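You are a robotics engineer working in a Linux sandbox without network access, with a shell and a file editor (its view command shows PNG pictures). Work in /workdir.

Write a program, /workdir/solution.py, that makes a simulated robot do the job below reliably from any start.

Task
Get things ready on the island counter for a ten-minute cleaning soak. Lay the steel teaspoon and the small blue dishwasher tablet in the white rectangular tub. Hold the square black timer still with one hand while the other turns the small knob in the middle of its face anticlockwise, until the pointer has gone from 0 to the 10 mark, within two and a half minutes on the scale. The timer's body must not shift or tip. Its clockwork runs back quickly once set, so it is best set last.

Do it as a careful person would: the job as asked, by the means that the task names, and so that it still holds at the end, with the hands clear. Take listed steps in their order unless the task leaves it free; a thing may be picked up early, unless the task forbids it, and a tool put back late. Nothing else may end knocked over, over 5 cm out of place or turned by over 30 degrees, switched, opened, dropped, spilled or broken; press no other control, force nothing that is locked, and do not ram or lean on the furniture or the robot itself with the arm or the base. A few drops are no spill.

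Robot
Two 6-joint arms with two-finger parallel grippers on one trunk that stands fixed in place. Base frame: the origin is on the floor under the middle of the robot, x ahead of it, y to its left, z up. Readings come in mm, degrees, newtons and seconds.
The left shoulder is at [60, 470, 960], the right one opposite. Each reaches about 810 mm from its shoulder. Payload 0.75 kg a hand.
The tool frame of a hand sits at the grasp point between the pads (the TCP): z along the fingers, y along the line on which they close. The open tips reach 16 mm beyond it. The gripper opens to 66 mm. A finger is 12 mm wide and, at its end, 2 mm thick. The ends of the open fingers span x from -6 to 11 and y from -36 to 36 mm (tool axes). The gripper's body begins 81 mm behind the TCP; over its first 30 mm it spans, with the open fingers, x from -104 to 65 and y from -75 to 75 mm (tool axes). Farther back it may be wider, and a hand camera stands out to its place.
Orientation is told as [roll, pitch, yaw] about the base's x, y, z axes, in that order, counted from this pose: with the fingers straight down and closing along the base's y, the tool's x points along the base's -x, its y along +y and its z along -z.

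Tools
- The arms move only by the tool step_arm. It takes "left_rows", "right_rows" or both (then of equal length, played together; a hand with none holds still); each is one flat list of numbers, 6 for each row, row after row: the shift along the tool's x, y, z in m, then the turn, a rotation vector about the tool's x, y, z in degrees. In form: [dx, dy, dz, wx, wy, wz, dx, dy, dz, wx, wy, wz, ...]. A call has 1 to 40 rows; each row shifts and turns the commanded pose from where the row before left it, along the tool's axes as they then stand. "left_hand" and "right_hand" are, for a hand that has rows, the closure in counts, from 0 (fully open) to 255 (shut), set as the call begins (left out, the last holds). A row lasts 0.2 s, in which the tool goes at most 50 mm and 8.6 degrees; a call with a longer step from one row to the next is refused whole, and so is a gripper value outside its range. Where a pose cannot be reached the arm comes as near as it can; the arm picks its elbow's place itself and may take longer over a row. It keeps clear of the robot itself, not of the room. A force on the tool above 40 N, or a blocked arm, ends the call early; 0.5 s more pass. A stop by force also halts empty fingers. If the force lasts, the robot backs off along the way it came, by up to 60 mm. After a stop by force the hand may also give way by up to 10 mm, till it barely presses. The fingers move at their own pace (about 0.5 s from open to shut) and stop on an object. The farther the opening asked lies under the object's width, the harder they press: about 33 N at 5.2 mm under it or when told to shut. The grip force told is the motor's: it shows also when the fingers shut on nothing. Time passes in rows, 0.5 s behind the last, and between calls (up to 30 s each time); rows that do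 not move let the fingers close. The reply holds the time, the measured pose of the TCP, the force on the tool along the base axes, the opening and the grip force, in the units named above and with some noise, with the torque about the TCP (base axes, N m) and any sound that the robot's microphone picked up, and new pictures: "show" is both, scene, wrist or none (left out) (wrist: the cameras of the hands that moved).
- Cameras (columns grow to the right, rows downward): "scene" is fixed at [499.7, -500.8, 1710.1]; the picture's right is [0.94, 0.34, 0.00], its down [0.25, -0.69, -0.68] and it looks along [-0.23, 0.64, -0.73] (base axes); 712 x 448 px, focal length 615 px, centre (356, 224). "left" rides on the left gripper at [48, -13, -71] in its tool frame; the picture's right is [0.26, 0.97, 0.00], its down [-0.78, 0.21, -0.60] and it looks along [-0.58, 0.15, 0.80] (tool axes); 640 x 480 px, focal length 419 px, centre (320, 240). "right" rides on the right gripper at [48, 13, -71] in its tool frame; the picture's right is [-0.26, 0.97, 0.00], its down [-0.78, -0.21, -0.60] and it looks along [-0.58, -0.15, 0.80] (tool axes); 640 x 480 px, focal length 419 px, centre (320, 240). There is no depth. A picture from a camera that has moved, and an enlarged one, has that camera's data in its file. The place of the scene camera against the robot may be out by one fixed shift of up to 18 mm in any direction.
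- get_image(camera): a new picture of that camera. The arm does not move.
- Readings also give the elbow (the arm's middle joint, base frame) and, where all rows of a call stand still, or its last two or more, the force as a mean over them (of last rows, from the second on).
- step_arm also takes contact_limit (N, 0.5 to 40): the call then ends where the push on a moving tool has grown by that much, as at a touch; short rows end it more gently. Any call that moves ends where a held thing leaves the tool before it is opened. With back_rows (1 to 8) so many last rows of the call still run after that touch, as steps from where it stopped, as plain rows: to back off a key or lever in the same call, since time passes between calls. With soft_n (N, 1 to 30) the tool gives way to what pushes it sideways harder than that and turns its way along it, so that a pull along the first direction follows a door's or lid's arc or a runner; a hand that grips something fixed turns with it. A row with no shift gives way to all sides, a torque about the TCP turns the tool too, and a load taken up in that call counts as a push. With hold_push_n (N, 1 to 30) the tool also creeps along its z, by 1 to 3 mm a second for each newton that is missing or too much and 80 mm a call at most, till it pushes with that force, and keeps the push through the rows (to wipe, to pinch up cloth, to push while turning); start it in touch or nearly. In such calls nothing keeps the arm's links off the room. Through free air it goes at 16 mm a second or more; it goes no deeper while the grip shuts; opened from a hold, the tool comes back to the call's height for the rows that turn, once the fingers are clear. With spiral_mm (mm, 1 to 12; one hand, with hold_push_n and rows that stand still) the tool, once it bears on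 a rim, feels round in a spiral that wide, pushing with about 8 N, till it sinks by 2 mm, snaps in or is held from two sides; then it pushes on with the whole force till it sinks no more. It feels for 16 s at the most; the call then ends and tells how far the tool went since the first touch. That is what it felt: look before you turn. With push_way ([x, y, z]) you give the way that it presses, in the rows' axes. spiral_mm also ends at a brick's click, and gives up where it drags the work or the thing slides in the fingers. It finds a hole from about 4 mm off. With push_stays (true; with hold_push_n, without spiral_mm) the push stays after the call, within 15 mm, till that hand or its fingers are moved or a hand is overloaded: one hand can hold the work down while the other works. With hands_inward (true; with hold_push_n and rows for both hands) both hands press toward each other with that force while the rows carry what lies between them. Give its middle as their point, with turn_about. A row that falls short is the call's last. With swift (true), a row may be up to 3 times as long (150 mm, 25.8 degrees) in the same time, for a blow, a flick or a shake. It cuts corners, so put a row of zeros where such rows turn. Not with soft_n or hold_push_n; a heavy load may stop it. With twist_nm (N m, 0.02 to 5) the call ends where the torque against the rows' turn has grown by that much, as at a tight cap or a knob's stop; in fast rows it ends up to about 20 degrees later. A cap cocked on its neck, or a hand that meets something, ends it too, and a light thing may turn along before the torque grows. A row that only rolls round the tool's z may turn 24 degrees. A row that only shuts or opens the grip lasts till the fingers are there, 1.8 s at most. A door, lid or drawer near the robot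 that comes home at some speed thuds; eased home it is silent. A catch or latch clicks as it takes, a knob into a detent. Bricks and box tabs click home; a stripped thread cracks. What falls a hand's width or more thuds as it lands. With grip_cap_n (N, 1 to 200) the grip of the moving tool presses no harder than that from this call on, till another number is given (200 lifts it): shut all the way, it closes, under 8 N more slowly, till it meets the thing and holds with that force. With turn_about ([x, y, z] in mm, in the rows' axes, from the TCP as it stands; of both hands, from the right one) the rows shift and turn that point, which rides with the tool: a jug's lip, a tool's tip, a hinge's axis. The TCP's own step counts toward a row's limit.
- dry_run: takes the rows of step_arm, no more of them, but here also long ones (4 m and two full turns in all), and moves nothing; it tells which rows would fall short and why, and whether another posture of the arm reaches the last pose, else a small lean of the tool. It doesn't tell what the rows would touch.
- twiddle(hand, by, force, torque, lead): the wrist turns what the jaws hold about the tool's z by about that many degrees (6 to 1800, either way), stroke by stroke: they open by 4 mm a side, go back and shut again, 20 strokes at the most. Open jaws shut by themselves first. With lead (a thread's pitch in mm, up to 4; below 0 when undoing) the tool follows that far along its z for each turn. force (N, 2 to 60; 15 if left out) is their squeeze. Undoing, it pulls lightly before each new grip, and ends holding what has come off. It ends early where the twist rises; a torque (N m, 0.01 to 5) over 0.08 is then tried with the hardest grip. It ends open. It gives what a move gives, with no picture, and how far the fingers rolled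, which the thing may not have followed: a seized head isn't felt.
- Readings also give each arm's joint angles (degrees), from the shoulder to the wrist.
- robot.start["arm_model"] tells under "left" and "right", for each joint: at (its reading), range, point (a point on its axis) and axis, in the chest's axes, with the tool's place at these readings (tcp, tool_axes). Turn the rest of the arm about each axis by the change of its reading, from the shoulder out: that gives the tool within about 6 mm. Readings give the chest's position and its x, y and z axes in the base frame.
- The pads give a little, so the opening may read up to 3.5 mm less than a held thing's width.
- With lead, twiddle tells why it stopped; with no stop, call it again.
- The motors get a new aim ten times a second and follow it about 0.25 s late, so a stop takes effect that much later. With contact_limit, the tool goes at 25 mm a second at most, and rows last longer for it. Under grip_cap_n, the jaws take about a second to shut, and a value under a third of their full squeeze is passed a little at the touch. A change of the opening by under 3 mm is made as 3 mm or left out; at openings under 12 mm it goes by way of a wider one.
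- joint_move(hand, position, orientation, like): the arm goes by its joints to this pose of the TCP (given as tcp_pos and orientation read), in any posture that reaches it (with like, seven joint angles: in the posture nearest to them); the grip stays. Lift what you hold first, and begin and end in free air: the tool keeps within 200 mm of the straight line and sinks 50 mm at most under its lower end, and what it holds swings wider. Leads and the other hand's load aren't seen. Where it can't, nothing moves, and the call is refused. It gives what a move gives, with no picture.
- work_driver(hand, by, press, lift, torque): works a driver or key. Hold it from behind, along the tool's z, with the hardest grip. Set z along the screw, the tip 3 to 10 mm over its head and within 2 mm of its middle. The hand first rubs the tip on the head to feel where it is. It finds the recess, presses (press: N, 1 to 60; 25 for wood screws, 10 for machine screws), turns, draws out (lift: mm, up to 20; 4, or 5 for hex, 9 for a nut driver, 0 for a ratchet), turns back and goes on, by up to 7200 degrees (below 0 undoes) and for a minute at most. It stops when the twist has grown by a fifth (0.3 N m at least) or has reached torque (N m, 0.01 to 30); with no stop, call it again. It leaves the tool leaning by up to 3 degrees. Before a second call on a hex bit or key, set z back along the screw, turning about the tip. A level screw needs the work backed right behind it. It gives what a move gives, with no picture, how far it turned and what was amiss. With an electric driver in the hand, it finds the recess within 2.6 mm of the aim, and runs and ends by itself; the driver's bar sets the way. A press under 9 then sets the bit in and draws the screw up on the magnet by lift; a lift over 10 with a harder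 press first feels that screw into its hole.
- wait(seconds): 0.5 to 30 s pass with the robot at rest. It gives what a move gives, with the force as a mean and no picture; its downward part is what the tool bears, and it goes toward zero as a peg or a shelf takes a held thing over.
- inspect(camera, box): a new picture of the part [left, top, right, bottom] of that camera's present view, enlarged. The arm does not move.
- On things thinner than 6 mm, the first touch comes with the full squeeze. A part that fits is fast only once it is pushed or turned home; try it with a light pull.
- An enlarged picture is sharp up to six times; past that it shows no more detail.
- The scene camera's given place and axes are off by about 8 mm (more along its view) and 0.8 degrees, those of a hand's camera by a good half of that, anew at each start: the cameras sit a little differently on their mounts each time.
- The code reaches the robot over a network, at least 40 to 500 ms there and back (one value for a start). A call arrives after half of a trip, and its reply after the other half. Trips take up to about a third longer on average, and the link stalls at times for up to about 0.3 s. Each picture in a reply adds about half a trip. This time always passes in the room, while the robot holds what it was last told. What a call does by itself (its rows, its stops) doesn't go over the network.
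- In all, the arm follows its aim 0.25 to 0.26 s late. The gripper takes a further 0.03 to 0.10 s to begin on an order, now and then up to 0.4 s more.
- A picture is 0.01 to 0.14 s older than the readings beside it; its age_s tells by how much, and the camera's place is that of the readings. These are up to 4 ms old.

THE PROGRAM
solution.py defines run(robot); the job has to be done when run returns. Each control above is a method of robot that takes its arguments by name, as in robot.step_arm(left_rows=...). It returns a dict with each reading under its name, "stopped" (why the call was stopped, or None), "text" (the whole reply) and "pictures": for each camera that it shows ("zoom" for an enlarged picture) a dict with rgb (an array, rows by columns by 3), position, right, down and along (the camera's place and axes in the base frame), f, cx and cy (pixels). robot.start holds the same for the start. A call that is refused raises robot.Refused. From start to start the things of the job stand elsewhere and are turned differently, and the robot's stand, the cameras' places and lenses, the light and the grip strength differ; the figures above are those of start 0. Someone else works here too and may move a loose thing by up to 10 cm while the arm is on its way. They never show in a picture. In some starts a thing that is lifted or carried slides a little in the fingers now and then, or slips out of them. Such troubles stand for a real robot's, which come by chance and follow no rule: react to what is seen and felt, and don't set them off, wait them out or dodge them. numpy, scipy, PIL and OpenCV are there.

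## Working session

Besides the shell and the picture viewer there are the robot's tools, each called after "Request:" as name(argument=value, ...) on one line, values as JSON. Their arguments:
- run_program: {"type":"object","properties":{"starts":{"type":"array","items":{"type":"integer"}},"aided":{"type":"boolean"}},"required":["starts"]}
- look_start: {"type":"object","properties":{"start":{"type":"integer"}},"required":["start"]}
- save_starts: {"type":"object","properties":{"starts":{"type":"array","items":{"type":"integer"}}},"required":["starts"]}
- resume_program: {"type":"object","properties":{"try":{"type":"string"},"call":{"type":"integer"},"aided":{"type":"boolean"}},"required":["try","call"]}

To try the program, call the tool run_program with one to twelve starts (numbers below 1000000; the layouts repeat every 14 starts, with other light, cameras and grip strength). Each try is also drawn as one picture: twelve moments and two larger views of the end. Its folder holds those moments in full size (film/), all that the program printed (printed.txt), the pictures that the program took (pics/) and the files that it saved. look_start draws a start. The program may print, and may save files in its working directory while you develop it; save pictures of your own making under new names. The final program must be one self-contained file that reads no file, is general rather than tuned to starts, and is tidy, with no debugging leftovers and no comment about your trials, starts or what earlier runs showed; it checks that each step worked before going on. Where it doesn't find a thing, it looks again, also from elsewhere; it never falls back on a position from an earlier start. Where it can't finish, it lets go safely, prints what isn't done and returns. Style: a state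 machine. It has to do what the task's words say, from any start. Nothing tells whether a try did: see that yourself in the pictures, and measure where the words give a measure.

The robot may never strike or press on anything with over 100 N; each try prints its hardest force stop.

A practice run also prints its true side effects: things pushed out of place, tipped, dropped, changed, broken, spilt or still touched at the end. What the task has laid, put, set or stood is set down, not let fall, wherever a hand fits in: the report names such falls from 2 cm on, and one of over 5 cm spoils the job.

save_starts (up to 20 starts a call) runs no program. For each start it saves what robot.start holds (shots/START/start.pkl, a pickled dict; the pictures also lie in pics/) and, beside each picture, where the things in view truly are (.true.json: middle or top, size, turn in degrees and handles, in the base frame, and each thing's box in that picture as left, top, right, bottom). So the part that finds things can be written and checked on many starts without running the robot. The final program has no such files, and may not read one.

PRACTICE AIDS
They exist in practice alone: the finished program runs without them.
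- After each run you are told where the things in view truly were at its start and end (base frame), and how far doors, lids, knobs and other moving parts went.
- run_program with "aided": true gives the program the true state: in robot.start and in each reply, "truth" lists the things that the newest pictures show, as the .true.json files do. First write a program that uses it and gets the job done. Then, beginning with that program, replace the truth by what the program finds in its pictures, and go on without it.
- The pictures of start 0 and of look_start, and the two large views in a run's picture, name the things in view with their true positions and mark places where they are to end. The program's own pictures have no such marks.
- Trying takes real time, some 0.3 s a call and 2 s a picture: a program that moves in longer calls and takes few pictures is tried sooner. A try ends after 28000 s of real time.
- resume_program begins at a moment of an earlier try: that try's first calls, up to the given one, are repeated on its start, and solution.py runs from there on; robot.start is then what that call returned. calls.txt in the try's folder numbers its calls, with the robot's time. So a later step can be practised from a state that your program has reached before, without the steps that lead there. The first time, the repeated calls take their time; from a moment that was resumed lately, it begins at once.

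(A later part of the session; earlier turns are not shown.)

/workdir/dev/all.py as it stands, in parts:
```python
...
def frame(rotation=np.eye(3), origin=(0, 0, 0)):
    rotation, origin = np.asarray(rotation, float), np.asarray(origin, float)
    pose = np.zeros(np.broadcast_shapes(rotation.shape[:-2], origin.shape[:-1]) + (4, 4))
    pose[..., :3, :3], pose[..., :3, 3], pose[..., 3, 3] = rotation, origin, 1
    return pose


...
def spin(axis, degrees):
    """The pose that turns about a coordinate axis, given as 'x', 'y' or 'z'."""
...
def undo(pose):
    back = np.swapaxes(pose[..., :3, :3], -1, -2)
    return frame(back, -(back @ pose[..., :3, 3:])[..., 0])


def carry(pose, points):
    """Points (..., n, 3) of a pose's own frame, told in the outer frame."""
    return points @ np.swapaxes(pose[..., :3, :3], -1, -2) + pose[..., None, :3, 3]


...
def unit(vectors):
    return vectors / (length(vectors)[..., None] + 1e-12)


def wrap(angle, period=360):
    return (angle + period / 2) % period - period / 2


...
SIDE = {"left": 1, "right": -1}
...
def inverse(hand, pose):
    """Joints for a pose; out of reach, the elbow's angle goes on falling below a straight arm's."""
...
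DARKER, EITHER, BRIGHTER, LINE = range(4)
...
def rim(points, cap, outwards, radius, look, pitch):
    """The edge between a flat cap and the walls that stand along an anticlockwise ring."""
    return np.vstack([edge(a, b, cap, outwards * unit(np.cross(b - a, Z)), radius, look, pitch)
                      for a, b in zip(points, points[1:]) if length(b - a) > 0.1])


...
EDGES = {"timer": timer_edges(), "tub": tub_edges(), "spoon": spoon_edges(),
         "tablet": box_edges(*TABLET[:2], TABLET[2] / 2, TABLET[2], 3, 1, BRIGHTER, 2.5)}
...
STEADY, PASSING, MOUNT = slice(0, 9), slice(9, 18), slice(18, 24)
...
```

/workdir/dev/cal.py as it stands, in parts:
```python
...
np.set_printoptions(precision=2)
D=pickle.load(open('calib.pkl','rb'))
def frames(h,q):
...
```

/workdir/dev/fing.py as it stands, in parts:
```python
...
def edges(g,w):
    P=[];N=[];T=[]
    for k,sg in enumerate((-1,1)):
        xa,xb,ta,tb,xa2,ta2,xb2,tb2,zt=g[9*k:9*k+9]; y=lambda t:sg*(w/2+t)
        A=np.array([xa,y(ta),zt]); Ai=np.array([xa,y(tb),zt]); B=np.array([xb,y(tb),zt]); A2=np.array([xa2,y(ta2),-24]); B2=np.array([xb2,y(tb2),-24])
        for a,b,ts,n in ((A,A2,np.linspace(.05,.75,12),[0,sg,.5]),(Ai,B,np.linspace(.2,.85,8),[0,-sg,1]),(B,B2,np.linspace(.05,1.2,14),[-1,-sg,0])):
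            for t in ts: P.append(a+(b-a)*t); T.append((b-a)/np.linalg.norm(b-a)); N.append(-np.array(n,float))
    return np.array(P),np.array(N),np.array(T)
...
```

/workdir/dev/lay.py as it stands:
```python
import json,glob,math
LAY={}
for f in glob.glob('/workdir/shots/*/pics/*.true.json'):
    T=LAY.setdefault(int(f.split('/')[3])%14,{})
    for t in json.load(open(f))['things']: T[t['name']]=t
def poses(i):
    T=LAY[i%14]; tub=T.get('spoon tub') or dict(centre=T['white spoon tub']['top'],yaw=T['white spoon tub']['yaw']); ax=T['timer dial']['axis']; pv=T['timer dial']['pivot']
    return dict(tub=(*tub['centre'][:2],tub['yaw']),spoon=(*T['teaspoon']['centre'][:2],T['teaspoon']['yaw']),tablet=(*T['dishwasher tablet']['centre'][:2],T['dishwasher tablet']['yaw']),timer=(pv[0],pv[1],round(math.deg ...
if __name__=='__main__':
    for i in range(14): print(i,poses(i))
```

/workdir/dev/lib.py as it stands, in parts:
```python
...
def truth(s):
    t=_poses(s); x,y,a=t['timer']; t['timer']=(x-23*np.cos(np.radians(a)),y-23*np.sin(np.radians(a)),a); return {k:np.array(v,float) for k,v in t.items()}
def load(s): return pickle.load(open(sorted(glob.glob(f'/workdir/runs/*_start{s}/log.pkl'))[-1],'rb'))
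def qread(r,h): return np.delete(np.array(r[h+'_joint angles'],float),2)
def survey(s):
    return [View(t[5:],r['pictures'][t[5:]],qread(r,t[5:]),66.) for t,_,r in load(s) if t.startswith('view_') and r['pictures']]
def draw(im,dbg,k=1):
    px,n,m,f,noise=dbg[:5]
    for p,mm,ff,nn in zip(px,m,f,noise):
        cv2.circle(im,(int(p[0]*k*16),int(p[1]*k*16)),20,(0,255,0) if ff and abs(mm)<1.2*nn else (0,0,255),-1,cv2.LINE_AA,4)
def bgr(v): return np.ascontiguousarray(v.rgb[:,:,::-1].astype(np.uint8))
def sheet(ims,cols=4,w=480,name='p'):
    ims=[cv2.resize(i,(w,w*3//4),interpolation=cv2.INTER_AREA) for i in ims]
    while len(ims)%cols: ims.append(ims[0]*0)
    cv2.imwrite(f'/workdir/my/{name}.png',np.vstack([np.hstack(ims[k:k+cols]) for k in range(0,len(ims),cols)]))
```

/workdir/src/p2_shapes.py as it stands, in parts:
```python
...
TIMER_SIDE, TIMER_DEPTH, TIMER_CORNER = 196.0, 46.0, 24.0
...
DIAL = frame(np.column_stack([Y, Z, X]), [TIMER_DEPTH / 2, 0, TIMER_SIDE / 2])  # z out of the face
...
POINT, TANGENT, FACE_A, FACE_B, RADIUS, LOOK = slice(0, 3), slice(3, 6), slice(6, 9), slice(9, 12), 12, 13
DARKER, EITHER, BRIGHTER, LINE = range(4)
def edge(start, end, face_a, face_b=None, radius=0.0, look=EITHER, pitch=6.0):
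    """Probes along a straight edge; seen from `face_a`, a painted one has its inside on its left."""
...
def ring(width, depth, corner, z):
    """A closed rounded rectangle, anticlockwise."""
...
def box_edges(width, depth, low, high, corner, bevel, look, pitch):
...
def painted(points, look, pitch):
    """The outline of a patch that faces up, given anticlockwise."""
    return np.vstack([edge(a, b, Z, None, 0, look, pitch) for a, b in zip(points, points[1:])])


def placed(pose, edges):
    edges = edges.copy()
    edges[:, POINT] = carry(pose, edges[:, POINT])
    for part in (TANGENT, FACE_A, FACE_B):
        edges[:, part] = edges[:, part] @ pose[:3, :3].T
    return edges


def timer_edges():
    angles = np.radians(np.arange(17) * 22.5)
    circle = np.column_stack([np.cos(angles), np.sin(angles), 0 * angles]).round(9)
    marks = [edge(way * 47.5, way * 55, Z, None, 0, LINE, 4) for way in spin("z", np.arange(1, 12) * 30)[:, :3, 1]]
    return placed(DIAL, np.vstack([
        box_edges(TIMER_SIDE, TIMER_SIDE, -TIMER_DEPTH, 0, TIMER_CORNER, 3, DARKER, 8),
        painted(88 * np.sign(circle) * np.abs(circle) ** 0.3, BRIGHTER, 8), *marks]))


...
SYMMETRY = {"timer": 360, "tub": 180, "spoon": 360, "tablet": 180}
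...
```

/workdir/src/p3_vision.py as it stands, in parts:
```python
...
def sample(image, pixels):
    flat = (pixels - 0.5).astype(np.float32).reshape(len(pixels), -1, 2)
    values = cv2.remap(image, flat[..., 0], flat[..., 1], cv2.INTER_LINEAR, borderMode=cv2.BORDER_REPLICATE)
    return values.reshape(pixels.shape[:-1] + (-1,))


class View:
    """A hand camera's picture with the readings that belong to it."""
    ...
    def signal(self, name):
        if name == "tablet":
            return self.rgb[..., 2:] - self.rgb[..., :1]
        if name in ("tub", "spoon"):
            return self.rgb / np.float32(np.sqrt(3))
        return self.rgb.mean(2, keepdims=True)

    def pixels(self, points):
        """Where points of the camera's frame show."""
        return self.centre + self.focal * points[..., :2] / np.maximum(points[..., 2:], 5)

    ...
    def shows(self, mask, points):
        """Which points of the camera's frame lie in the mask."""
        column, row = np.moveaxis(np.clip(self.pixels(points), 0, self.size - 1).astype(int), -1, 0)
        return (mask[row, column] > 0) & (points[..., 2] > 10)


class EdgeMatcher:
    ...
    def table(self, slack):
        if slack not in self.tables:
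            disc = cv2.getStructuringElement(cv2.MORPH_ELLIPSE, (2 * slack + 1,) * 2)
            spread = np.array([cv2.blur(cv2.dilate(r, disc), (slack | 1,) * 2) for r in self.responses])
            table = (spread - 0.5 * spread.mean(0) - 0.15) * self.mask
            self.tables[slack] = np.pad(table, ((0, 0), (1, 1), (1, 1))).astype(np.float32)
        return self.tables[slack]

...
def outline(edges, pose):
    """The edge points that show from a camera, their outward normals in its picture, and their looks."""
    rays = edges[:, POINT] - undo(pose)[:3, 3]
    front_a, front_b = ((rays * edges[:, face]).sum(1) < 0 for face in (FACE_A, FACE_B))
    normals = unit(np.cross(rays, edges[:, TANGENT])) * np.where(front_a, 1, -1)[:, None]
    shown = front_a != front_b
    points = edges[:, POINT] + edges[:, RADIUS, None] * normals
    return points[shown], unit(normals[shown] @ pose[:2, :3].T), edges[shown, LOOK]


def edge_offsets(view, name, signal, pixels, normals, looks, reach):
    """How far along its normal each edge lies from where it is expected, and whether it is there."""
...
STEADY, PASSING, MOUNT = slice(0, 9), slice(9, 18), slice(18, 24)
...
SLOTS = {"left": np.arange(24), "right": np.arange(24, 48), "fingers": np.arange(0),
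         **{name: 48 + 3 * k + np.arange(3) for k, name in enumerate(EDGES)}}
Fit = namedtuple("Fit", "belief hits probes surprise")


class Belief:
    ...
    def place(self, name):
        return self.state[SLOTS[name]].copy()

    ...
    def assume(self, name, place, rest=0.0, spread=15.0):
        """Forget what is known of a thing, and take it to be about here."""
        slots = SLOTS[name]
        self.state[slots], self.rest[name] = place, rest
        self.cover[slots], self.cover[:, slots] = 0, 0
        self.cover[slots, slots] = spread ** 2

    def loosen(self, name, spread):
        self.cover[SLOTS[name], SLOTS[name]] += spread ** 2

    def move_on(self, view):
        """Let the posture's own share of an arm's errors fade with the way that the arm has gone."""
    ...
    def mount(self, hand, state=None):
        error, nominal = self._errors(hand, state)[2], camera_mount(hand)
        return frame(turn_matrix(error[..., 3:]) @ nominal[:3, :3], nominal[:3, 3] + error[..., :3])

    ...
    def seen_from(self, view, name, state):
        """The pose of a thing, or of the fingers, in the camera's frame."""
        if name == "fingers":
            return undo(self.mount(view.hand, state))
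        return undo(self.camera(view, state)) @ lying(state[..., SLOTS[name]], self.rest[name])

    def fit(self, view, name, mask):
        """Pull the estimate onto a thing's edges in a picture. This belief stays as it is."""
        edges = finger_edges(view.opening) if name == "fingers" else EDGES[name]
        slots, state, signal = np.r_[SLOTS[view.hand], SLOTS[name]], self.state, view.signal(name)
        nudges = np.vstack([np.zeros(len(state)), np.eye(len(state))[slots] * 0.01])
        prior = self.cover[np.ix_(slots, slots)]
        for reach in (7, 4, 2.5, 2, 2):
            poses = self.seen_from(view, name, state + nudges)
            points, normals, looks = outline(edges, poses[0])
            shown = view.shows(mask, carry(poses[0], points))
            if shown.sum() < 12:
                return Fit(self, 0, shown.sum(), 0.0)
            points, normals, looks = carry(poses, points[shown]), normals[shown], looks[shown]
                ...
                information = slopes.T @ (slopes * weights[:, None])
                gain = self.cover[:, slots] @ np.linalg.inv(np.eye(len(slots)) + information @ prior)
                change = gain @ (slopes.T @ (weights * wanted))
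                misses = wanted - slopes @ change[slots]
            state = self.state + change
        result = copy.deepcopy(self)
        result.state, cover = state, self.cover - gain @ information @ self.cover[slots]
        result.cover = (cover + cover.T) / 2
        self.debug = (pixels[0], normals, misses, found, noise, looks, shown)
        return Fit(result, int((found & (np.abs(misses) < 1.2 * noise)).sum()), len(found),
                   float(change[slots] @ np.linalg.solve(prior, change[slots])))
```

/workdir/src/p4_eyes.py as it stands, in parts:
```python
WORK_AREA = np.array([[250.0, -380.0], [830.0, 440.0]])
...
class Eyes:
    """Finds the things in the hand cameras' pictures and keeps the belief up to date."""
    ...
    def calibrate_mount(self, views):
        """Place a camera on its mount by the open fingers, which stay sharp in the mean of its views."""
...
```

View /workdir/my/p.png

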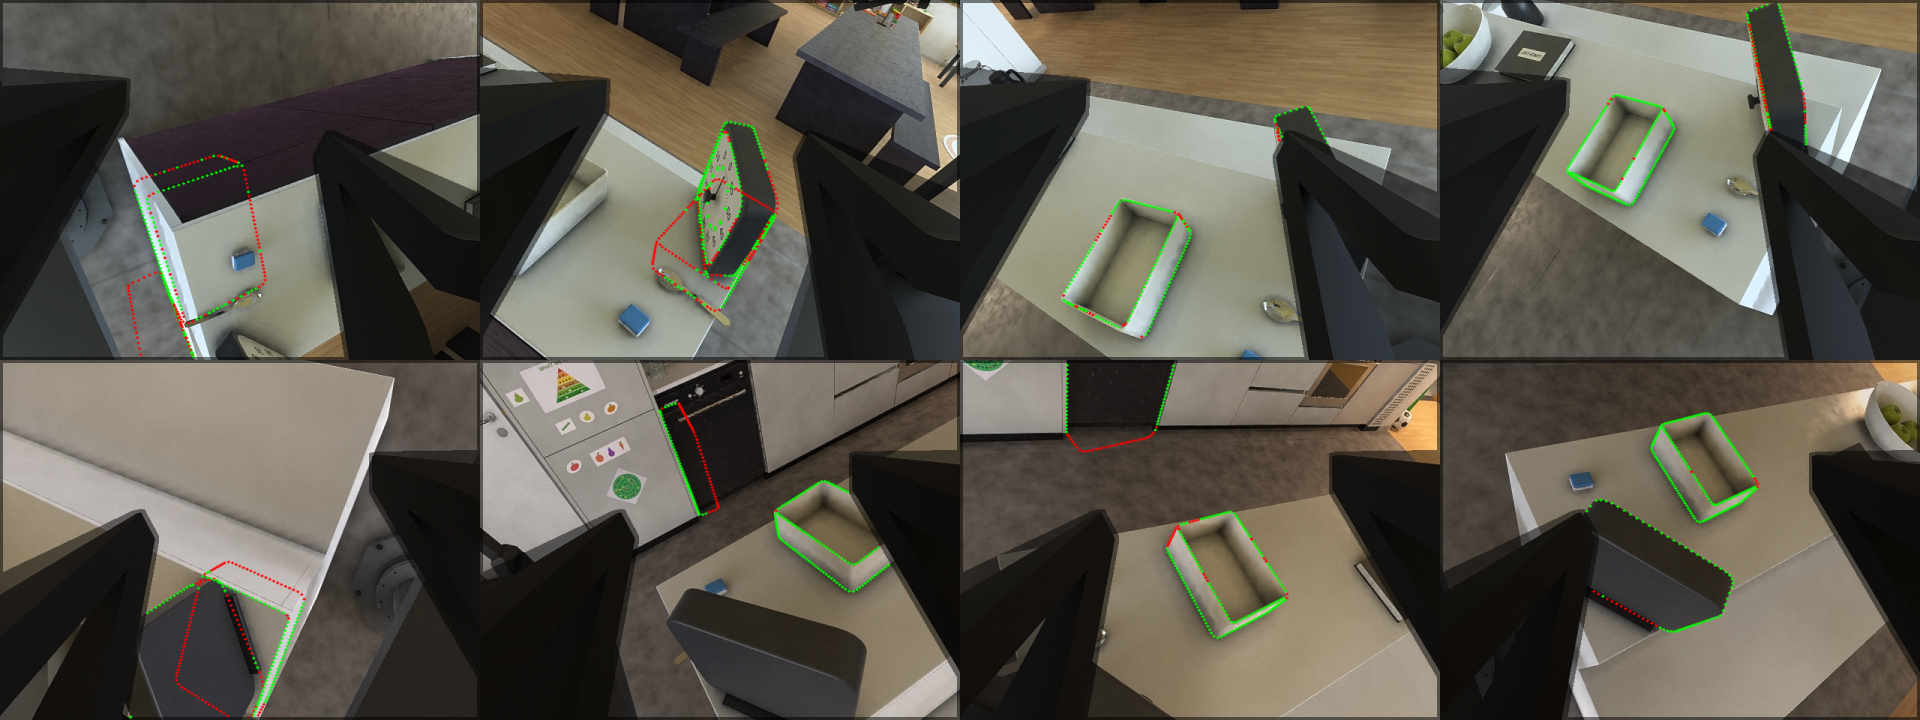

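```bash
cd /workdir/src; python - <<'EOF'
s=open('p3_vision.py').read()
s=s.replace('''    def fit(self, view, name, mask):
        """Pull the estimate onto a thing's edges in a picture. This belief stays as it is."""''','''    def fit(self, view, name, mask, guess=None):
        """Pull the estimate onto a thing's edges in a picture. This belief stays as it is."""''')
s=s.replace('''        slots, state, signal = np.r_[SLOTS[view.hand], SLOTS[name]], self.state, view.signal(name)
''','''        slots, state, signal = np.r_[SLOTS[view.hand], SLOTS[name]], self.state.copy(), view.signal(name)
        if guess is not None:
            state[SLOTS[name]] = guess
''')
s=s.replace("- 0.5 * spread.mean(0) - 0.15)","- 0.4 * spread.mean(0) - 0.25)")
s=s.replace('''    shown = front_a != front_b
    points =''','''    grazing = ~edges[:, FACE_B].any(1) & ((unit(rays) * edges[:, FACE_A]).sum(1) > -0.2)
    shown = (front_a != front_b) & ~grazing
    points =''')
s=s.replace('''        self.debug = (pixels[0], normals, misses, found, noise, looks, shown)
''','''        result.debug = (pixels[0], normals, misses, found, noise, looks, carry(undo(poses[0]), points[0]), points[0, :, 2])
''')
s=s.replace('''Fit = namedtuple("Fit", "belief hits probes surprise")
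''','''

class Fit(namedtuple("Fit", "belief hits probes surprise")):
    """How a thing's edges matched a picture, and the belief that follows from it."""

    @property
    def merit(self):
        return self.hits - 0.7 * self.probes - 0.5 * self.surprise

    @property
    def good(self):
        return self.hits >= 25 and self.merit > 2 and self.surprise < 25
''')
open('p3_vision.py','w').write(s)
s=open('p2_shapes.py').read()
s=s.replace('''    return placed(DIAL, np.vstack([
        box_edges(TIMER_SIDE, TIMER_SIDE, -TIMER_DEPTH, 0, TIMER_CORNER, 3, DARKER, 8),
        painted(88 * np.sign(circle) * np.abs(circle) ** 0.3, BRIGHTER, 8), *marks]))
''','''    edges = placed(DIAL, np.vstack([
        box_edges(TIMER_SIDE, TIMER_SIDE, -TIMER_DEPTH, 0, TIMER_CORNER, 3, DARKER, 8),
        painted(88 * np.sign(circle) * np.abs(circle) ** 0.3, BRIGHTER, 8), *marks]))
    return edges[edges[:, 2] > 6]  # the foot and the shadow hide the lowest edges
''')
open('p2_shapes.py','w').write(s)
s=open('p4_eyes.py').read()
s+='''
    def discover(self, views, name):
        """Seek a large thing all over the counter, picture by picture, and take the clearest sight."""
        best = None
        for view in views:
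            mask = self.mask(view, name)
            for guess in self.guesses([view], name, [*WORK_AREA[0], 0], [*WORK_AREA[1], SYMMETRY[name] - 10]):
                trial = copy.deepcopy(self.belief)
                trial.move_on(view)
                trial.assume(name, guess)
                fit = trial.fit(view, name, mask)
                if fit.good and (best is None or fit.merit > best[0].merit):
                    best = fit, guess
            if best and best[0].merit > 30:
                break
        if best:
            self.belief.assume(name, best[0].belief.place(name), spread=40)
        return best is not None

    def follow(self, view, name, slack=0):
        """Fit a thing where it is believed to be, or up to `slack` mm from there."""
        belief, mask = self.belief, self.mask(view, name)
        fit = belief.fit(view, name, mask)
        if slack and not fit.good and fit.probes > 20:
            room = np.array([slack, slack, 10])
            guesses = self.guesses([view], name, belief.place(name) - room, belief.place(name) + room)
            fit = max((belief.fit(view, name, mask, guess) for guess in guesses), key=lambda f: f.merit)
        if fit.good:
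            self.belief = fit.belief
        return fit
'''
open('p4_eyes.py','w').write(s)
EOF
cd ../dev; cat > t2.py <<'EOF'
from lib import *
from multiprocessing import Pool
cv2.setNumThreads(1)
def one(s):
    out=[];t=time.time()
    V=survey(s); E=Eyes(); tr=truth(s); ims=[bgr(v) for v in V]; D=[]
    for h in SIDE: f=E.calibrate_mount([v for v in V if v.hand==h]); out.append(f'{f.hits}/{f.probes}')
    order=[3,7,1,2,5,6,0,4]
    for name in ('timer','tub'): out.append(E.discover([V[k] for k in order],name))
    done={}
    for rep in range(2):
        for k in order:
            v=V[k]; E.belief.move_on(v)
            for name in ('tub','timer'):
                if name in E.belief.rest and not ((k,name) in done and done[k,name].good):
                    done[k,name]=f=E.follow(v,name,50)
                    if f.good: draw(ims[k],f.belief.debug); D.append((name,f.belief.debug))
    for name in ('timer','tub'):
        e=E.belief.place(name)-tr[name]; e[2]=wrap(e[2],SYMMETRY[name]); out.append('\n  '+name+str(e))
        out+=[f"{'' if f.good else '!'}{f.hits}/{f.probes}({f.surprise:.0f})" for f in (done.get((k,name)) for k in range(8)) if f]
    for h in SIDE: out.append(f'\n  {h} {E.belief.state[SLOTS[h][STEADY]]} +- {np.sqrt(np.diag(E.belief.cover))[SLOTS[h][STEADY]]}')
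    sheet(ims,name=f's{s}')
    pickle.dump((E,D),open(f'/tmp/E{s}.pkl','wb'))
    return f'{s} {time.time()-t:.0f}s '+' '.join(map(str,out))
with Pool(2) as p:
    for o in p.imap(one,[int(a) for a in sys.argv[1:]] or range(140,154)): print(o)
EOF
export OMP_NUM_THREADS=1 OPENBLAS_NUM_THREADS=1; time python t2.py
```

```text
140 9s 71/71 73/73 True True 
  timer[-3.9 -5.2 -0.3] !11/13(1) !49/80(3) 52/66(6) !113/182(4) 88/113(1) !51/90(5) !22/35(2) !115/182(7) 
  tub[-4.7 -4.3 -0.4] 130/141(1) 95/128(4) 60/62(1) 138/143(2) !0/5(0) 118/130(1) 78/81(0) 109/149(3) 
  left [0.1 0.1 0.3 1.1 0.4 0.8 1.1 3.2 6.1] +- [0.3 0.3 0.3 0.2 0.2 0.2 6.2 5.7 1.9] 
  right [ 0.1  0.2  0.2 -1.4  1.7 -1.6 -0.6 -2.5  2.8] +- [0.3 0.3 0.3 0.2 0.2 0.2 6.2 5.7 2.2]
141 8s 68/73 67/67 True True 
  timer[1.8 0.5 0. ] 25/32(1) !127/182(1) !20/24(0) 48/62(2) 26/29(2) 70/74(1) !0/9(0) 55/55(12) 
  tub[2.1 0.9 0.4] !0/0(0) 62/68(1) 142/153(1) 166/171(3) !0/0(0) 123/126(3) 146/171(1) 166/171(0) 
  left [-0.3  0.   0.1  0.5  1.   2.2 -0.1  1.8  4. ] +- [0.3 0.3 0.3 0.2 0.2 0.2 6.2 5.7 2.5] 
  right [-0.3  0.3 -0.   1.1  0.5 -1.4  0.8 -2.4  8.2] +- [0.3 0.3 0.3 0.2 0.2 0.2 6.2 5.7 1. ]
142 12s 74/74 70/70 True True 
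  timer[ 2.  -0.9 -0.2] !14/15(0) 65/69(5) 49/55(3) 77/80(3) !68/108(4) !95/170(0) 115/146(0) 147/182(1) 
  tub[ 1.6  3.  -0. ] 84/105(7) 41/46(7) 60/64(1) 129/153(2) !0/0(0) 86/86(4) !104/164(2) 96/96(3) 
  left [-0.7  0.4  0.2  2.3  1.5 -0.7  3.9  7.2  9.1] +- [0.3 0.3 0.3 0.1 0.2 0.2 6.2 5.7 1.4] 
  right [-0.4  0.1  0.1  2.2 -2.1  1.1 -3.7 -7.5  7.9] +- [0.3 0.3 0.4 0.3 0.3 0.3 6.2 5.7 1.9]
143 11s 72/72 73/73 True True 
  timer[ 1.7 -1.6  0.1] !20/27(2) !56/122(4) !100/174(4) !89/154(4) 116/150(1) !75/106(2) !45/71(3) 141/182(3) 
  tub[-1.2 -1.6  0. ] 92/105(0) 78/79(1) 145/171(1) 141/171(3) !14/15(1) 37/38(1) 119/142(1) 111/122(1) 
  left [ 0.  -0.2 -0.2  0.5  0.4  3.5  0.5  3.3 -1.8] +- [0.4 0.3 0.4 0.2 0.2 0.2 6.2 5.8 2.3] 
  right [ 0.1 -0.2 -0.1 -0.2  0.3  0.7 -0.6 -2.9  2.3] +- [0.4 0.3 0.4 0.2 0.2 0.2 6.2 5.8 1.7]
144 10s 74/74 72/72 True True 
  timer[-7.5 -0.9  0.7] 25/28(2) 72/80(4) 33/42(2) 75/75(4) !44/58(3) !116/182(4) !8/28(6) !26/50(3) 
  tub[-7.4  3.2  0.8] 76/95(6) !0/8(0) 97/103(0) 142/152(3) !0/11(0) 140/140(1) 142/162(0) 124/161(2) 
  left [-0.4  0.1 -0.  -0.5  4.1  1.6  0.6 -1.   7.6] +- [0.4 0.3 0.3 0.1 0.2 0.2 6.2 5.8 1.3] 
  right [-0.2  0.1  0.   1.   1.5  0.9  0.1  0.3  0.5] +- [0.4 0.3 0.4 0.3 0.2 0.3 6.2 5.8 3.1]
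145 12s 72/72 74/74 True True 
  timer[-0.9 -2.3 -0.4] 62/77(1) 137/176(1) !102/182(2) !126/182(2) 64/73(5) 106/130(9) !102/182(4) !102/182(2) 
  tub[-0.3 -0.5 -0.6] 85/90(0) !0/9(0) 107/111(1) 151/171(1) !0/0(0) 31/31(1) 101/114(0) 80/103(3) 
  left [ 0.2 -0.  -0.2 -0.4 -2.  -0.1 -8.2  3.6  2.5] +- [0.3 0.3 0.3 0.2 0.2 0.2 6.2 5.7 1.9] 
  right [-0.3 -0.1 -0.3  1.1  2.3  1.8  8.7 -3.5 -5.8] +- [0.3 0.3 0.3 0.2 0.2 0.2 6.2 5.7 2.2]
146 8s 67/67 72/72 True True 
  timer[  2.4   3.4 179.5] !0/0(0) 69/80(6) 56/62(2) 46/53(0) !27/48(1) !44/87(3) !26/50(2) 62/78(9) 
  tub[-1.4  3.5 -0.1] 84/86(2) 125/131(1) 118/153(1) 162/171(1) 48/48(5) 111/124(2) 159/171(1) 168/171(2) 
  left [ 0.1  0.1 -0.  -2.   1.3  0.7 -2.6 -2.1  1.9] +- [0.3 0.3 0.3 0.2 0.2 0.2 6.2 5.7 1.8] 
  right [-0.1  0.6  0.2 -0.3  2.   0.5  2.6  2.6 12.7] +- [0.3 0.3 0.3 0.2 0.2 0.2 6.2 5.7 1.9]
147 10s 72/72 74/74 True True 
  timer[ 6.1 -1.6  0.6] !12/19(0) !120/182(5) !92/162(3) !79/130(1) !33/59(2) !9/23(0) !30/53(1) 132/182(1) 
  tub[ 4.6 -0.5  0.3] 105/119(3) 139/171(6) 90/93(1) 148/166(1) 96/97(5) 156/171(4) 120/131(0) 155/172(1) 
  left [-0.3  0.  -0.5  0.3 -0.1 -1.3 -1.1  3.3  1.9] +- [0.3 0.3 0.3 0.2 0.2 0.2 6.2 5.7 2.1] 
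  right [-0.3  0.5 -0.1  1.5  0.1 -0.7  0.9 -3.1  7. ] +- [0.3 0.3 0.3 0.2 0.2 0.2 6.2 5.7 1.7]
148 10s 71/71 72/72 True True 
  timer[ -7.7 -11.6  -1.1] !0/5(0) 78/80(2) 50/52(17) 80/80(3) !66/91(4) !65/111(3) 40/49(3) !53/80(5) 
  tub[ -2.9 -10.5  -1.1] !55/76(9) 55/68(4) 93/97(3) 152/171(3) !0/0(0) 124/126(6) 152/171(2) 164/171(2) 
  left [-0.  -0.4  0.2  2.8  0.4 -0.6  5.7  2.7  6.3] +- [0.4 0.3 0.3 0.3 0.2 0.2 6.2 5.7 1.9] 
  right [ 0.6 -0.   0.1 -4.1  1.3  1.2 -4.8 -1.6  6.2] +- [0.4 0.3 0.4 0.3 0.2 0.3 6.2 5.7 2.6]
149 13s 71/73 72/72 True True 
  timer[ 8.  13.4  1.3] !0/11(0) !25/56(2) 131/182(2) !121/182(0) !0/2(0) !80/115(4) !120/182(7) !122/182(5) 
  tub[ 2.9 15.7  1.2] 97/127(1) !0/2(0) 48/49(8) 126/154(1) !0/0(0) 106/111(5) 129/152(2) 87/90(3) 
  left [ 0.  -0.1  0.  -4.3  0.4  1.4 -4.  -2.1  3. ] +- [0.4 0.4 0.4 0.3 0.4 0.3 6.3 5.9 2.1] 
  right [-0.4  0.2 -0.   2.8  1.3 -2.2  5.   1.1  7.2] +- [0.4 0.3 0.4 0.3 0.3 0.3 6.3 5.9 3.6]
150 9s 73/73 73/73 True True 
  timer[-145.5  440.1  141.5] !46/73(0) !0/0(0) !0/0(0) !0/0(0) !0/0(0) !34/139(1) !35/122(3) !0/9(0) 
  tub[ 4.  -8.8 -0.1] 91/94(2) 99/99(3) 142/171(1) 154/172(0) !50/76(1) 147/167(2) 124/143(1) 149/171(5) 
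  left [-0.2  0.1 -0.2  2.8 -0.2 -2.1  7.5  2.5  3.1] +- [0.4 0.3 0.3 0.2 0.2 0.2 6.3 5.8 2.1] 
  right [ 0.3  0.  -0.  -2.9 -2.2 -2.3 -7.5 -1.8 -0.3] +- [0.4 0.3 0.4 0.3 0.2 0.3 6.3 5.8 2.7]
151 11s 72/72 71/71 True True 
  timer[ 4.1  2.  -0.3] !20/20(1) !52/80(5) !31/43(5) 43/52(0) 32/37(2) !99/182(1) !60/97(4) !90/166(1) 
  tub[ 3.1  3.8 -0. ] 102/136(2) !0/2(0) 46/59(3) 130/144(4) !0/0(0) 93/109(1) 124/154(1) 75/83(2) 
  left [ 0.3  0.1  0.1 -3.5 -0.5 -2.5 -4.8 -4.9  6. ] +- [0.4 0.4 0.4 0.3 0.4 0.3 6.2 5.9 3.2] 
  right [ 0.   0.  -0.1  0.4 -0.4 -3.1  4.3  4.4 -3. ] +- [0.4 0.3 0.4 0.2 0.2 0.2 6.3 5.9 3.4]
152 8s 72/72 73/73 True True 
  timer[   3.8    5.9 -179.1] !24/43(1) !48/163(2) !49/98(2) !44/91(1) !21/21(1) 33/33(3) 77/80(3) 61/63(1) 
  tub[1.4 6.6 0.2] 73/90(1) 60/75(2) 98/109(2) 129/144(1) 38/38(2) 128/131(2) 148/171(1) 160/172(4) 
  left [ 0.3 -0.  -0.2 -2.2  1.1 -0.2  0.5  0.  -1.4] +- [0.4 0.3 0.3 0.2 0.2 0.2 6.2 5.7 2. ] 
  right [ 0.2  0.6 -0.2  0.7 -0.7  2.7  0.2 -1.6 10.2] +- [0.3 0.3 0.3 0.2 0.2 0.2 6.2 5.7 1.4]
153 10s 70/70 73/73 True True 
  timer[ 1.  -2.5  0.2] 29/36(1) !111/178(4) 88/121(1) !120/182(3) 26/26(3) 60/75(6) !25/49(0) !49/80(1) 
  tub[-0.6 -3.2  0.3] 105/124(3) 99/117(6) 81/84(1) 134/153(2) !0/0(0) 105/116(3) 116/143(1) 156/171(4) 
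  left [ 0.7  0.6 -0.  -1.7 -1.  -0.8 -4.8  3.5  7.4] +- [0.3 0.3 0.3 0.2 0.2 0.2 6.2 5.7 1.6] 
  right [ 0.4  0.7  0.2 -1.7  2.3 -0.7  4.3 -3.5 11.2] +- [0.3 0.3 0.3 0.2 0.2 0.2 6.2 5.7 2.1]
real	1m14.417s
user	1m53.507s
sys	0m8.340s
```

```bash
cd /workdir/dev; cat > t3.py <<'EOF'
from lib import *
ims=[]
for s,k in ((145,2),(145,6),(149,3),(143,2),(147,1),(140,7)):
    E,_=pickle.load(open(f'/tmp/E{s}.pkl','rb')); v=survey(s)[k]; E.belief.move_on(v)
    f=E.belief.fit(v,'timer',E.mask(v,'timer')); d=f.belief.debug
    c=d[0].mean(0); x0,y0=np.clip(c-[107,107],0,[640-214,480-214]).astype(int)
    im=cv2.resize(bgr(v),None,fx=3,fy=3,interpolation=cv2.INTER_CUBIC)
    for p,mm,ff,nn in zip(d[0],d[2],d[3],d[4]): cv2.circle(im,(int(p[0]*3),int(p[1]*3)),2,(0,255,0) if ff and abs(mm)<1.2*nn else (0,0,255) if ff else (255,0,255),-1)
    ims.append(im[y0*3:y0*3+640,x0*3:x0*3+640])
cv2.imwrite('../my/p.png',np.vstack([np.hstack(ims[:3]),np.hstack(ims[3:])]))
EOF
python t3.py
```

```text
(no output)
```

View /workdir/my/p.png

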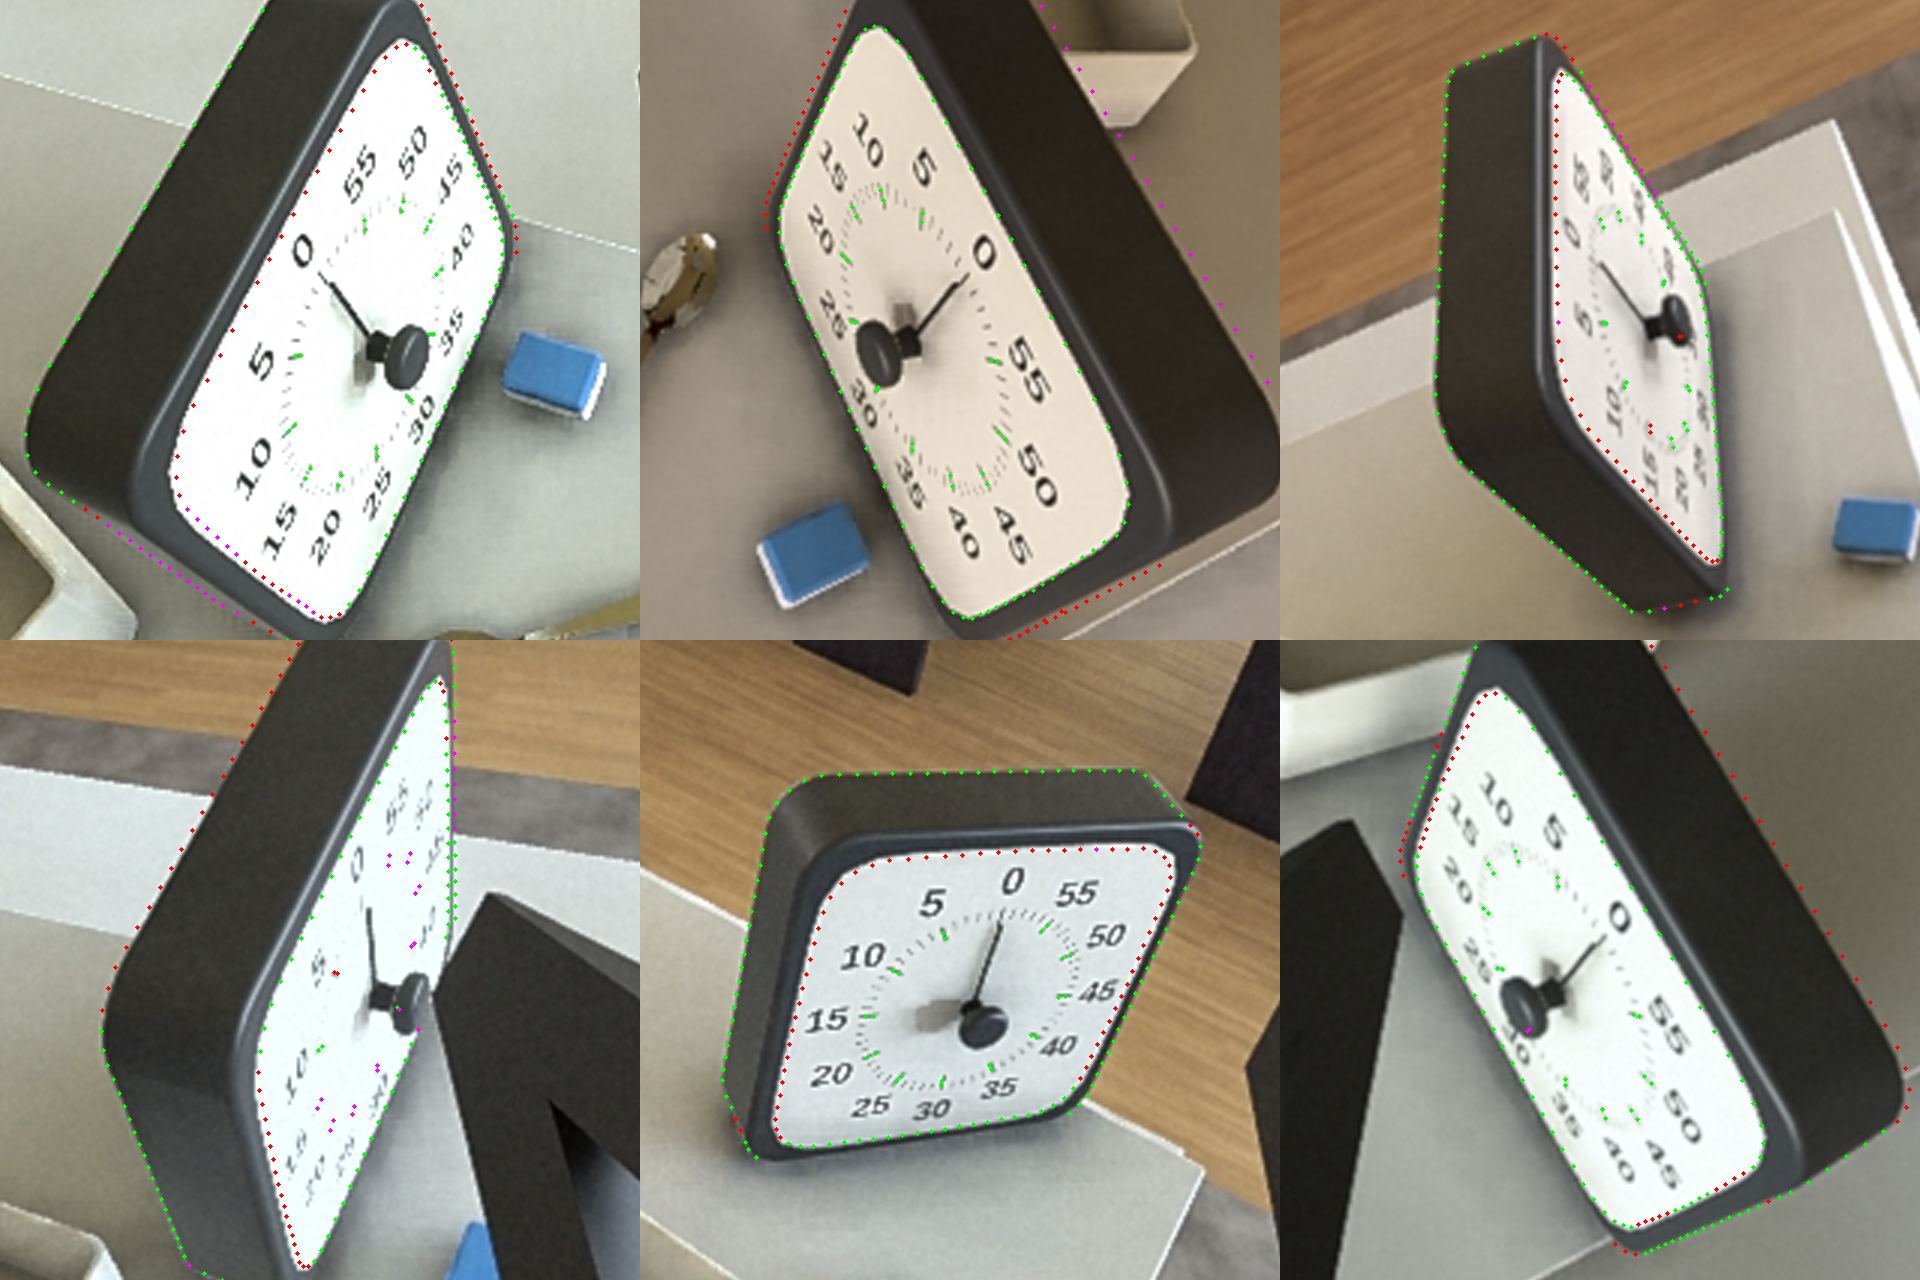

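```bash
cd /workdir/dev; cat > dims.py <<'EOF'
from lib import *
import lib
np.set_printoptions(precision=2)
def timer(d):
    side,front,back,bevel,corner,face,expo=d
    angles = np.radians(np.arange(17) * 22.5)
    circle = np.column_stack([np.cos(angles), np.sin(angles), 0 * angles]).round(9)
    marks = [edge(way * 47.5, way * 55, Z, None, 0, LINE, 4) for way in spin("z", np.arange(1, 12) * 30)[:, :3, 1]]
    e = placed(DIAL, np.vstack([box_edges(side, side, back, front, corner, bevel, DARKER, 8), painted(face * np.sign(circle) * np.abs(circle) ** (expo/100), BRIGHTER, 8), *marks]))
    return e[e[:,2]>7]
def tub(d):
    L,W,H,wall,corner,bb,taper=d; half=wall/2
    lip=ring(L-wall,W-wall,corner-half,H-half)
    e=[rim(lip,Z,s,half,EITHER,6) for s in (1,-1)]+[rim(ring(L-2*bb-2*taper,W-2*bb-2*taper,corner-2,bb),-Z,1,bb,EITHER,6)]
    for sx in (-1,1):
        for sy in (-1,1): e.append(edge([sx*(L/2-corner-taper),sy*(W/2-corner-taper),3],[sx*(L/2-corner),sy*(W/2-corner),H-3],sx*X,sy*Y,corner,EITHER,6))
    return np.vstack(e)
name=sys.argv[1]; model,d0,sd={'timer':(timer,[196,-1,-45,4,24,88,30],[.05,2,2,2,2,1,2]),'tub':(tub,[190,130,68,4,10,2,0],[.05,1,1,1,2,2,2])}[name]
d0=np.array(d0,float); sd=np.array(sd); d=d0.copy(); bloom=0
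data=[]
for s in range(140,154):
    if s in (146,150,152) and name=='timer': continue
    E,_=pickle.load(open(f'/tmp/E{s}.pkl','rb'))
    for v in survey(s):
        b=copy.deepcopy(E.belief); b.move_on(v); b.loosen(name,2); sl=SLOTS[v.hand][PASSING]; b.cover[sl,sl]*=9; data.append((b,v,E.mask(v,name)))
if name=='timer':
    import base
    C=pickle.load(open('calib.pkl','rb'))
    for s in (5,19,33):
        L=load(s)
        for h in SIDE:
            V=[View(h,r['pictures'][h],qread(r,h),66.) for t,_,r in L if t=='view_'+h and r['pictures']]
            E=Eyes(); E.calibrate_mount(V); E.belief.assume('timer',truth(s)['timer'],spread=.1)
            for v,c in list(zip(V,C[s,h])):
                if c['k']<90: continue
                b=copy.deepcopy(E.belief); cam=frame(c['cam1'][1],c['cam1'][0]); T=cam@undo(b.mount(h))
                b.state[SLOTS[h][:6]]=inverse(h,T)-v.joints; data.append((b,v,E.mask(v,name)))
for it in range(6):
    EDGES[name]=e0=model(d); H=np.zeros((8,8)); g=np.zeros(8); hits=probes=0
    En=[model(d+np.eye(7)[k]*1e-3) for k in range(7)]
    for b,v,m in data:
        f=b.fit(v,name,m)
        if f.hits<40 or f.hits<.5*f.probes: continue
        hits+=f.hits; probes+=f.probes
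        st=f.belief.state; sl=np.r_[SLOTS[v.hand],SLOTS[name]]; P=b.seen_from(v,name,st+np.vstack([0*st,np.eye(len(st))[sl]*.01]))
        pts,n,looks=outline(e0,P[0]); sh=v.shows(m,carry(P[0],pts)); n=n[sh]; px=v.pixels(carry(P,pts[sh]))
        noise=np.hypot(.7,.3*v.focal/carry(P[0],pts[sh])[:,2])
        off,found=edge_offsets(v,name,v.signal(name),px[0],n,looks[sh],3*np.median(noise)/.7)
        J=((px[1:]-px[0])*n).sum(-1).T/.01
        try: Jd=np.array([((v.pixels(carry(P[0],outline(e,P[0])[0][sh]))-px[0])*n).sum(1)/1e-3 for e in En]).T
        except IndexError: continue
        gg=v.rgb.mean(2); pol=np.sign(sample(gg,px[0]+n*(off[:,None]-1.5))-sample(gg,px[0]+n*(off[:,None]+1.5)))[:,0]*(looks[sh]!=LINE)
        Jd=np.column_stack([Jd,pol]); w=found/noise**2/(1+off**2/(1.5 if it<3 else .7)**2)/max(1,found.sum()/50)
        A=J.T@(J*w[:,None])+np.linalg.inv(b.cover[np.ix_(sl,sl)]); B=J.T@(Jd*w[:,None]); r=J.T@(w*(off+J@(st-b.state)[sl]))
        H+=Jd.T@(Jd*w[:,None])-B.T@np.linalg.solve(A,B); g+=Jd.T@(w*(off+J@(st-b.state)[sl]))-B.T@np.linalg.solve(A,r)
    H[:7,:7]+=np.diag(1/sd**2); g[:7]+=(d0-d)/sd**2; x=np.linalg.solve(H,g); d+=x[:7]
    print(it,hits,probes,d,'bloom',x[7].round(2),'sd',np.sqrt(np.diag(np.linalg.inv(H))))
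EOF
export OMP_NUM_THREADS=1 OPENBLAS_NUM_THREADS=1; python dims.py timer > /tmp/a & python dims.py tub; wait; cat /tmp/a; python -c "
import json,glob
for t in json.load(open('/workdir/shots/0/pics/'+sorted(__import__('os').listdir('/workdir/shots/0/pics'))[-1]))['things']: print(t)"
```

```text
0 10629 11793 [190.   129.79  66.15   3.23   8.17   2.67  -0.13] bloom 0.37 sd [0.05 0.1  0.27 0.1  0.15 0.33 0.08 0.04]
1 11223 12128 [190.   129.65  65.95   2.92   7.78   2.72  -0.04] bloom 0.46 sd [0.05 0.1  0.27 0.1  0.15 0.33 0.08 0.04]
2 10829 12083 [189.99 129.57  65.98   2.72   7.63   2.76   0.03] bloom 0.49 sd [0.05 0.1  0.27 0.1  0.15 0.33 0.08 0.04]
3 10666 12082 [189.99 129.57  66.4    2.65   7.41   3.02   0.11] bloom 0.38 sd [0.05 0.1  0.3  0.1  0.17 0.36 0.09 0.04]
4 10663 12081 [189.99 129.56  66.54   2.62   7.33   3.09   0.15] bloom 0.38 sd [0.05 0.1  0.3  0.11 0.17 0.36 0.09 0.04]
5 10656 12080 [189.99 129.54  66.63   2.59   7.27   3.15   0.16] bloom 0.38 sd [0.05 0.1  0.3  0.1  0.17 0.36 0.09 0.04]
{'name': 'teaspoon', 'centre': [331.0, 124.0, 956.0], 'size': [137.0, 27.0, 12.0], 'yaw': 27.0, 'tilt': 1, 'foot_top_z': [949.0, 963.0], 'box': [353, 236, 435, 255]}
{'name': 'white spoon tub', 'top': [490.0, 120.0, 954.0], 'size': [182.0, 122.0], 'yaw': 0.0}
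{'name': 'dishwasher tablet', 'centre': [343.0, 34.0, 958.0], 'size': [36.0, 26.0, 16.0], 'yaw': -3.0, 'tilt': 0, 'foot_top_z': [950.0, 966.0], 'box': [370, 278, 398, 302]}
{'name': 'visual timer', 'centre': [465.0, -91.0, 1048.0], 'size': [196.0, 62.0, 196.0], 'yaw': -87.0, 'tilt': 0, 'foot_top_z': [950.0, 1146.0], 'box': [400, 243, 482, 448]}
{'name': 'timer dial', 'centre': [421.0, -94.0, 1048.0], 'handles': [[418.0, -94.0, 1048.0]], 'moves': 'turns', 'axis': [-1.0, -0.06, 0.0], 'pivot': [434.0, -93.0, 1048.0], 'now': 0.0, 'shut_open': [0.0, 330.0], 'box': [405, 320, 424, 351]}
{'name': 'spoon tub', 'centre': [490.0, 120.0, 984.0], 'size': [190.0, 130.0, 68.0], 'yaw': 0.0, 'tilt': 0, 'foot_top_z': [950.0, 1018.0], 'box': [423, 205, 572, 328]}Traceback (most recent call last):
  File "/workdir/dev/dims.py", line 33, in <module>
    E=Eyes(); E.calibrate_mount(V); E.belief.assume('timer',truth(s)['timer'],spread=.1)
              ~~~~~~~~~~~~~~~~~^^^
  File "all.py", line 524, in calibrate_mount
    view = copy.copy(views[0])
                     ~~~~~^^^
IndexError: list index out of range
```

```bash
cd /workdir/dev; sed -i "s|L=load(s)$|L=pickle.load(open(f'../runs/005_start{s}/log.pkl','rb'))|" dims.py; export OMP_NUM_THREADS=1 OPENBLAS_NUM_THREADS=1; python dims.py timer
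```

```text
Traceback (most recent call last):
  File "/workdir/dev/dims.py", line 56, in <module>
    H[:7,:7]+=np.diag(1/sd**2); g[:7]+=(d0-d)/sd**2; x=np.linalg.solve(H,g); d+=x[:7]
                                                       ~~~~~~~~~~~~~~~^^^^^
numpy.linalg.LinAlgError: Singular matrix
```

```bash
cd /workdir/dev; sed -i "s|\[196,-1,-45,4,24,88,30\]|[196,-1,-45,3.9,24.3,88,30]|" dims.py; export OMP_NUM_THREADS=1 OPENBLAS_NUM_THREADS=1; python dims.py timer
```

```text
0 16820 21375 [196.   -0.6 -45.3   3.9  24.9  88.8  31. ] bloom 0.18 sd [0.  0.1 0.1 0.2 0.1 0.1 0.1 0. ]
1 19098 21325 [196.   -0.7 -45.3   3.8  25.   89.   31.2] bloom 0.15 sd [0.  0.1 0.1 0.2 0.1 0.1 0.1 0. ]
2 19399 21323 [196.   -0.7 -45.3   3.8  25.   89.   31.3] bloom 0.15 sd [0.  0.1 0.1 0.2 0.1 0.1 0.1 0. ]
3 19450 21322 [196.   -0.6 -45.3   3.9  25.   89.   31.3] bloom 0.12 sd [0.  0.1 0.1 0.2 0.1 0.1 0.1 0. ]
4 19442 21323 [196.   -0.6 -45.3   3.9  25.   89.   31.3] bloom 0.13 sd [0.  0.1 0.1 0.2 0.1 0.1 0.1 0. ]
5 19428 21323 [196.   -0.6 -45.3   3.9  25.   89.   31.3] bloom 0.13 sd [0.  0.1 0.1 0.2 0.1 0.1 0.1 0. ]
```

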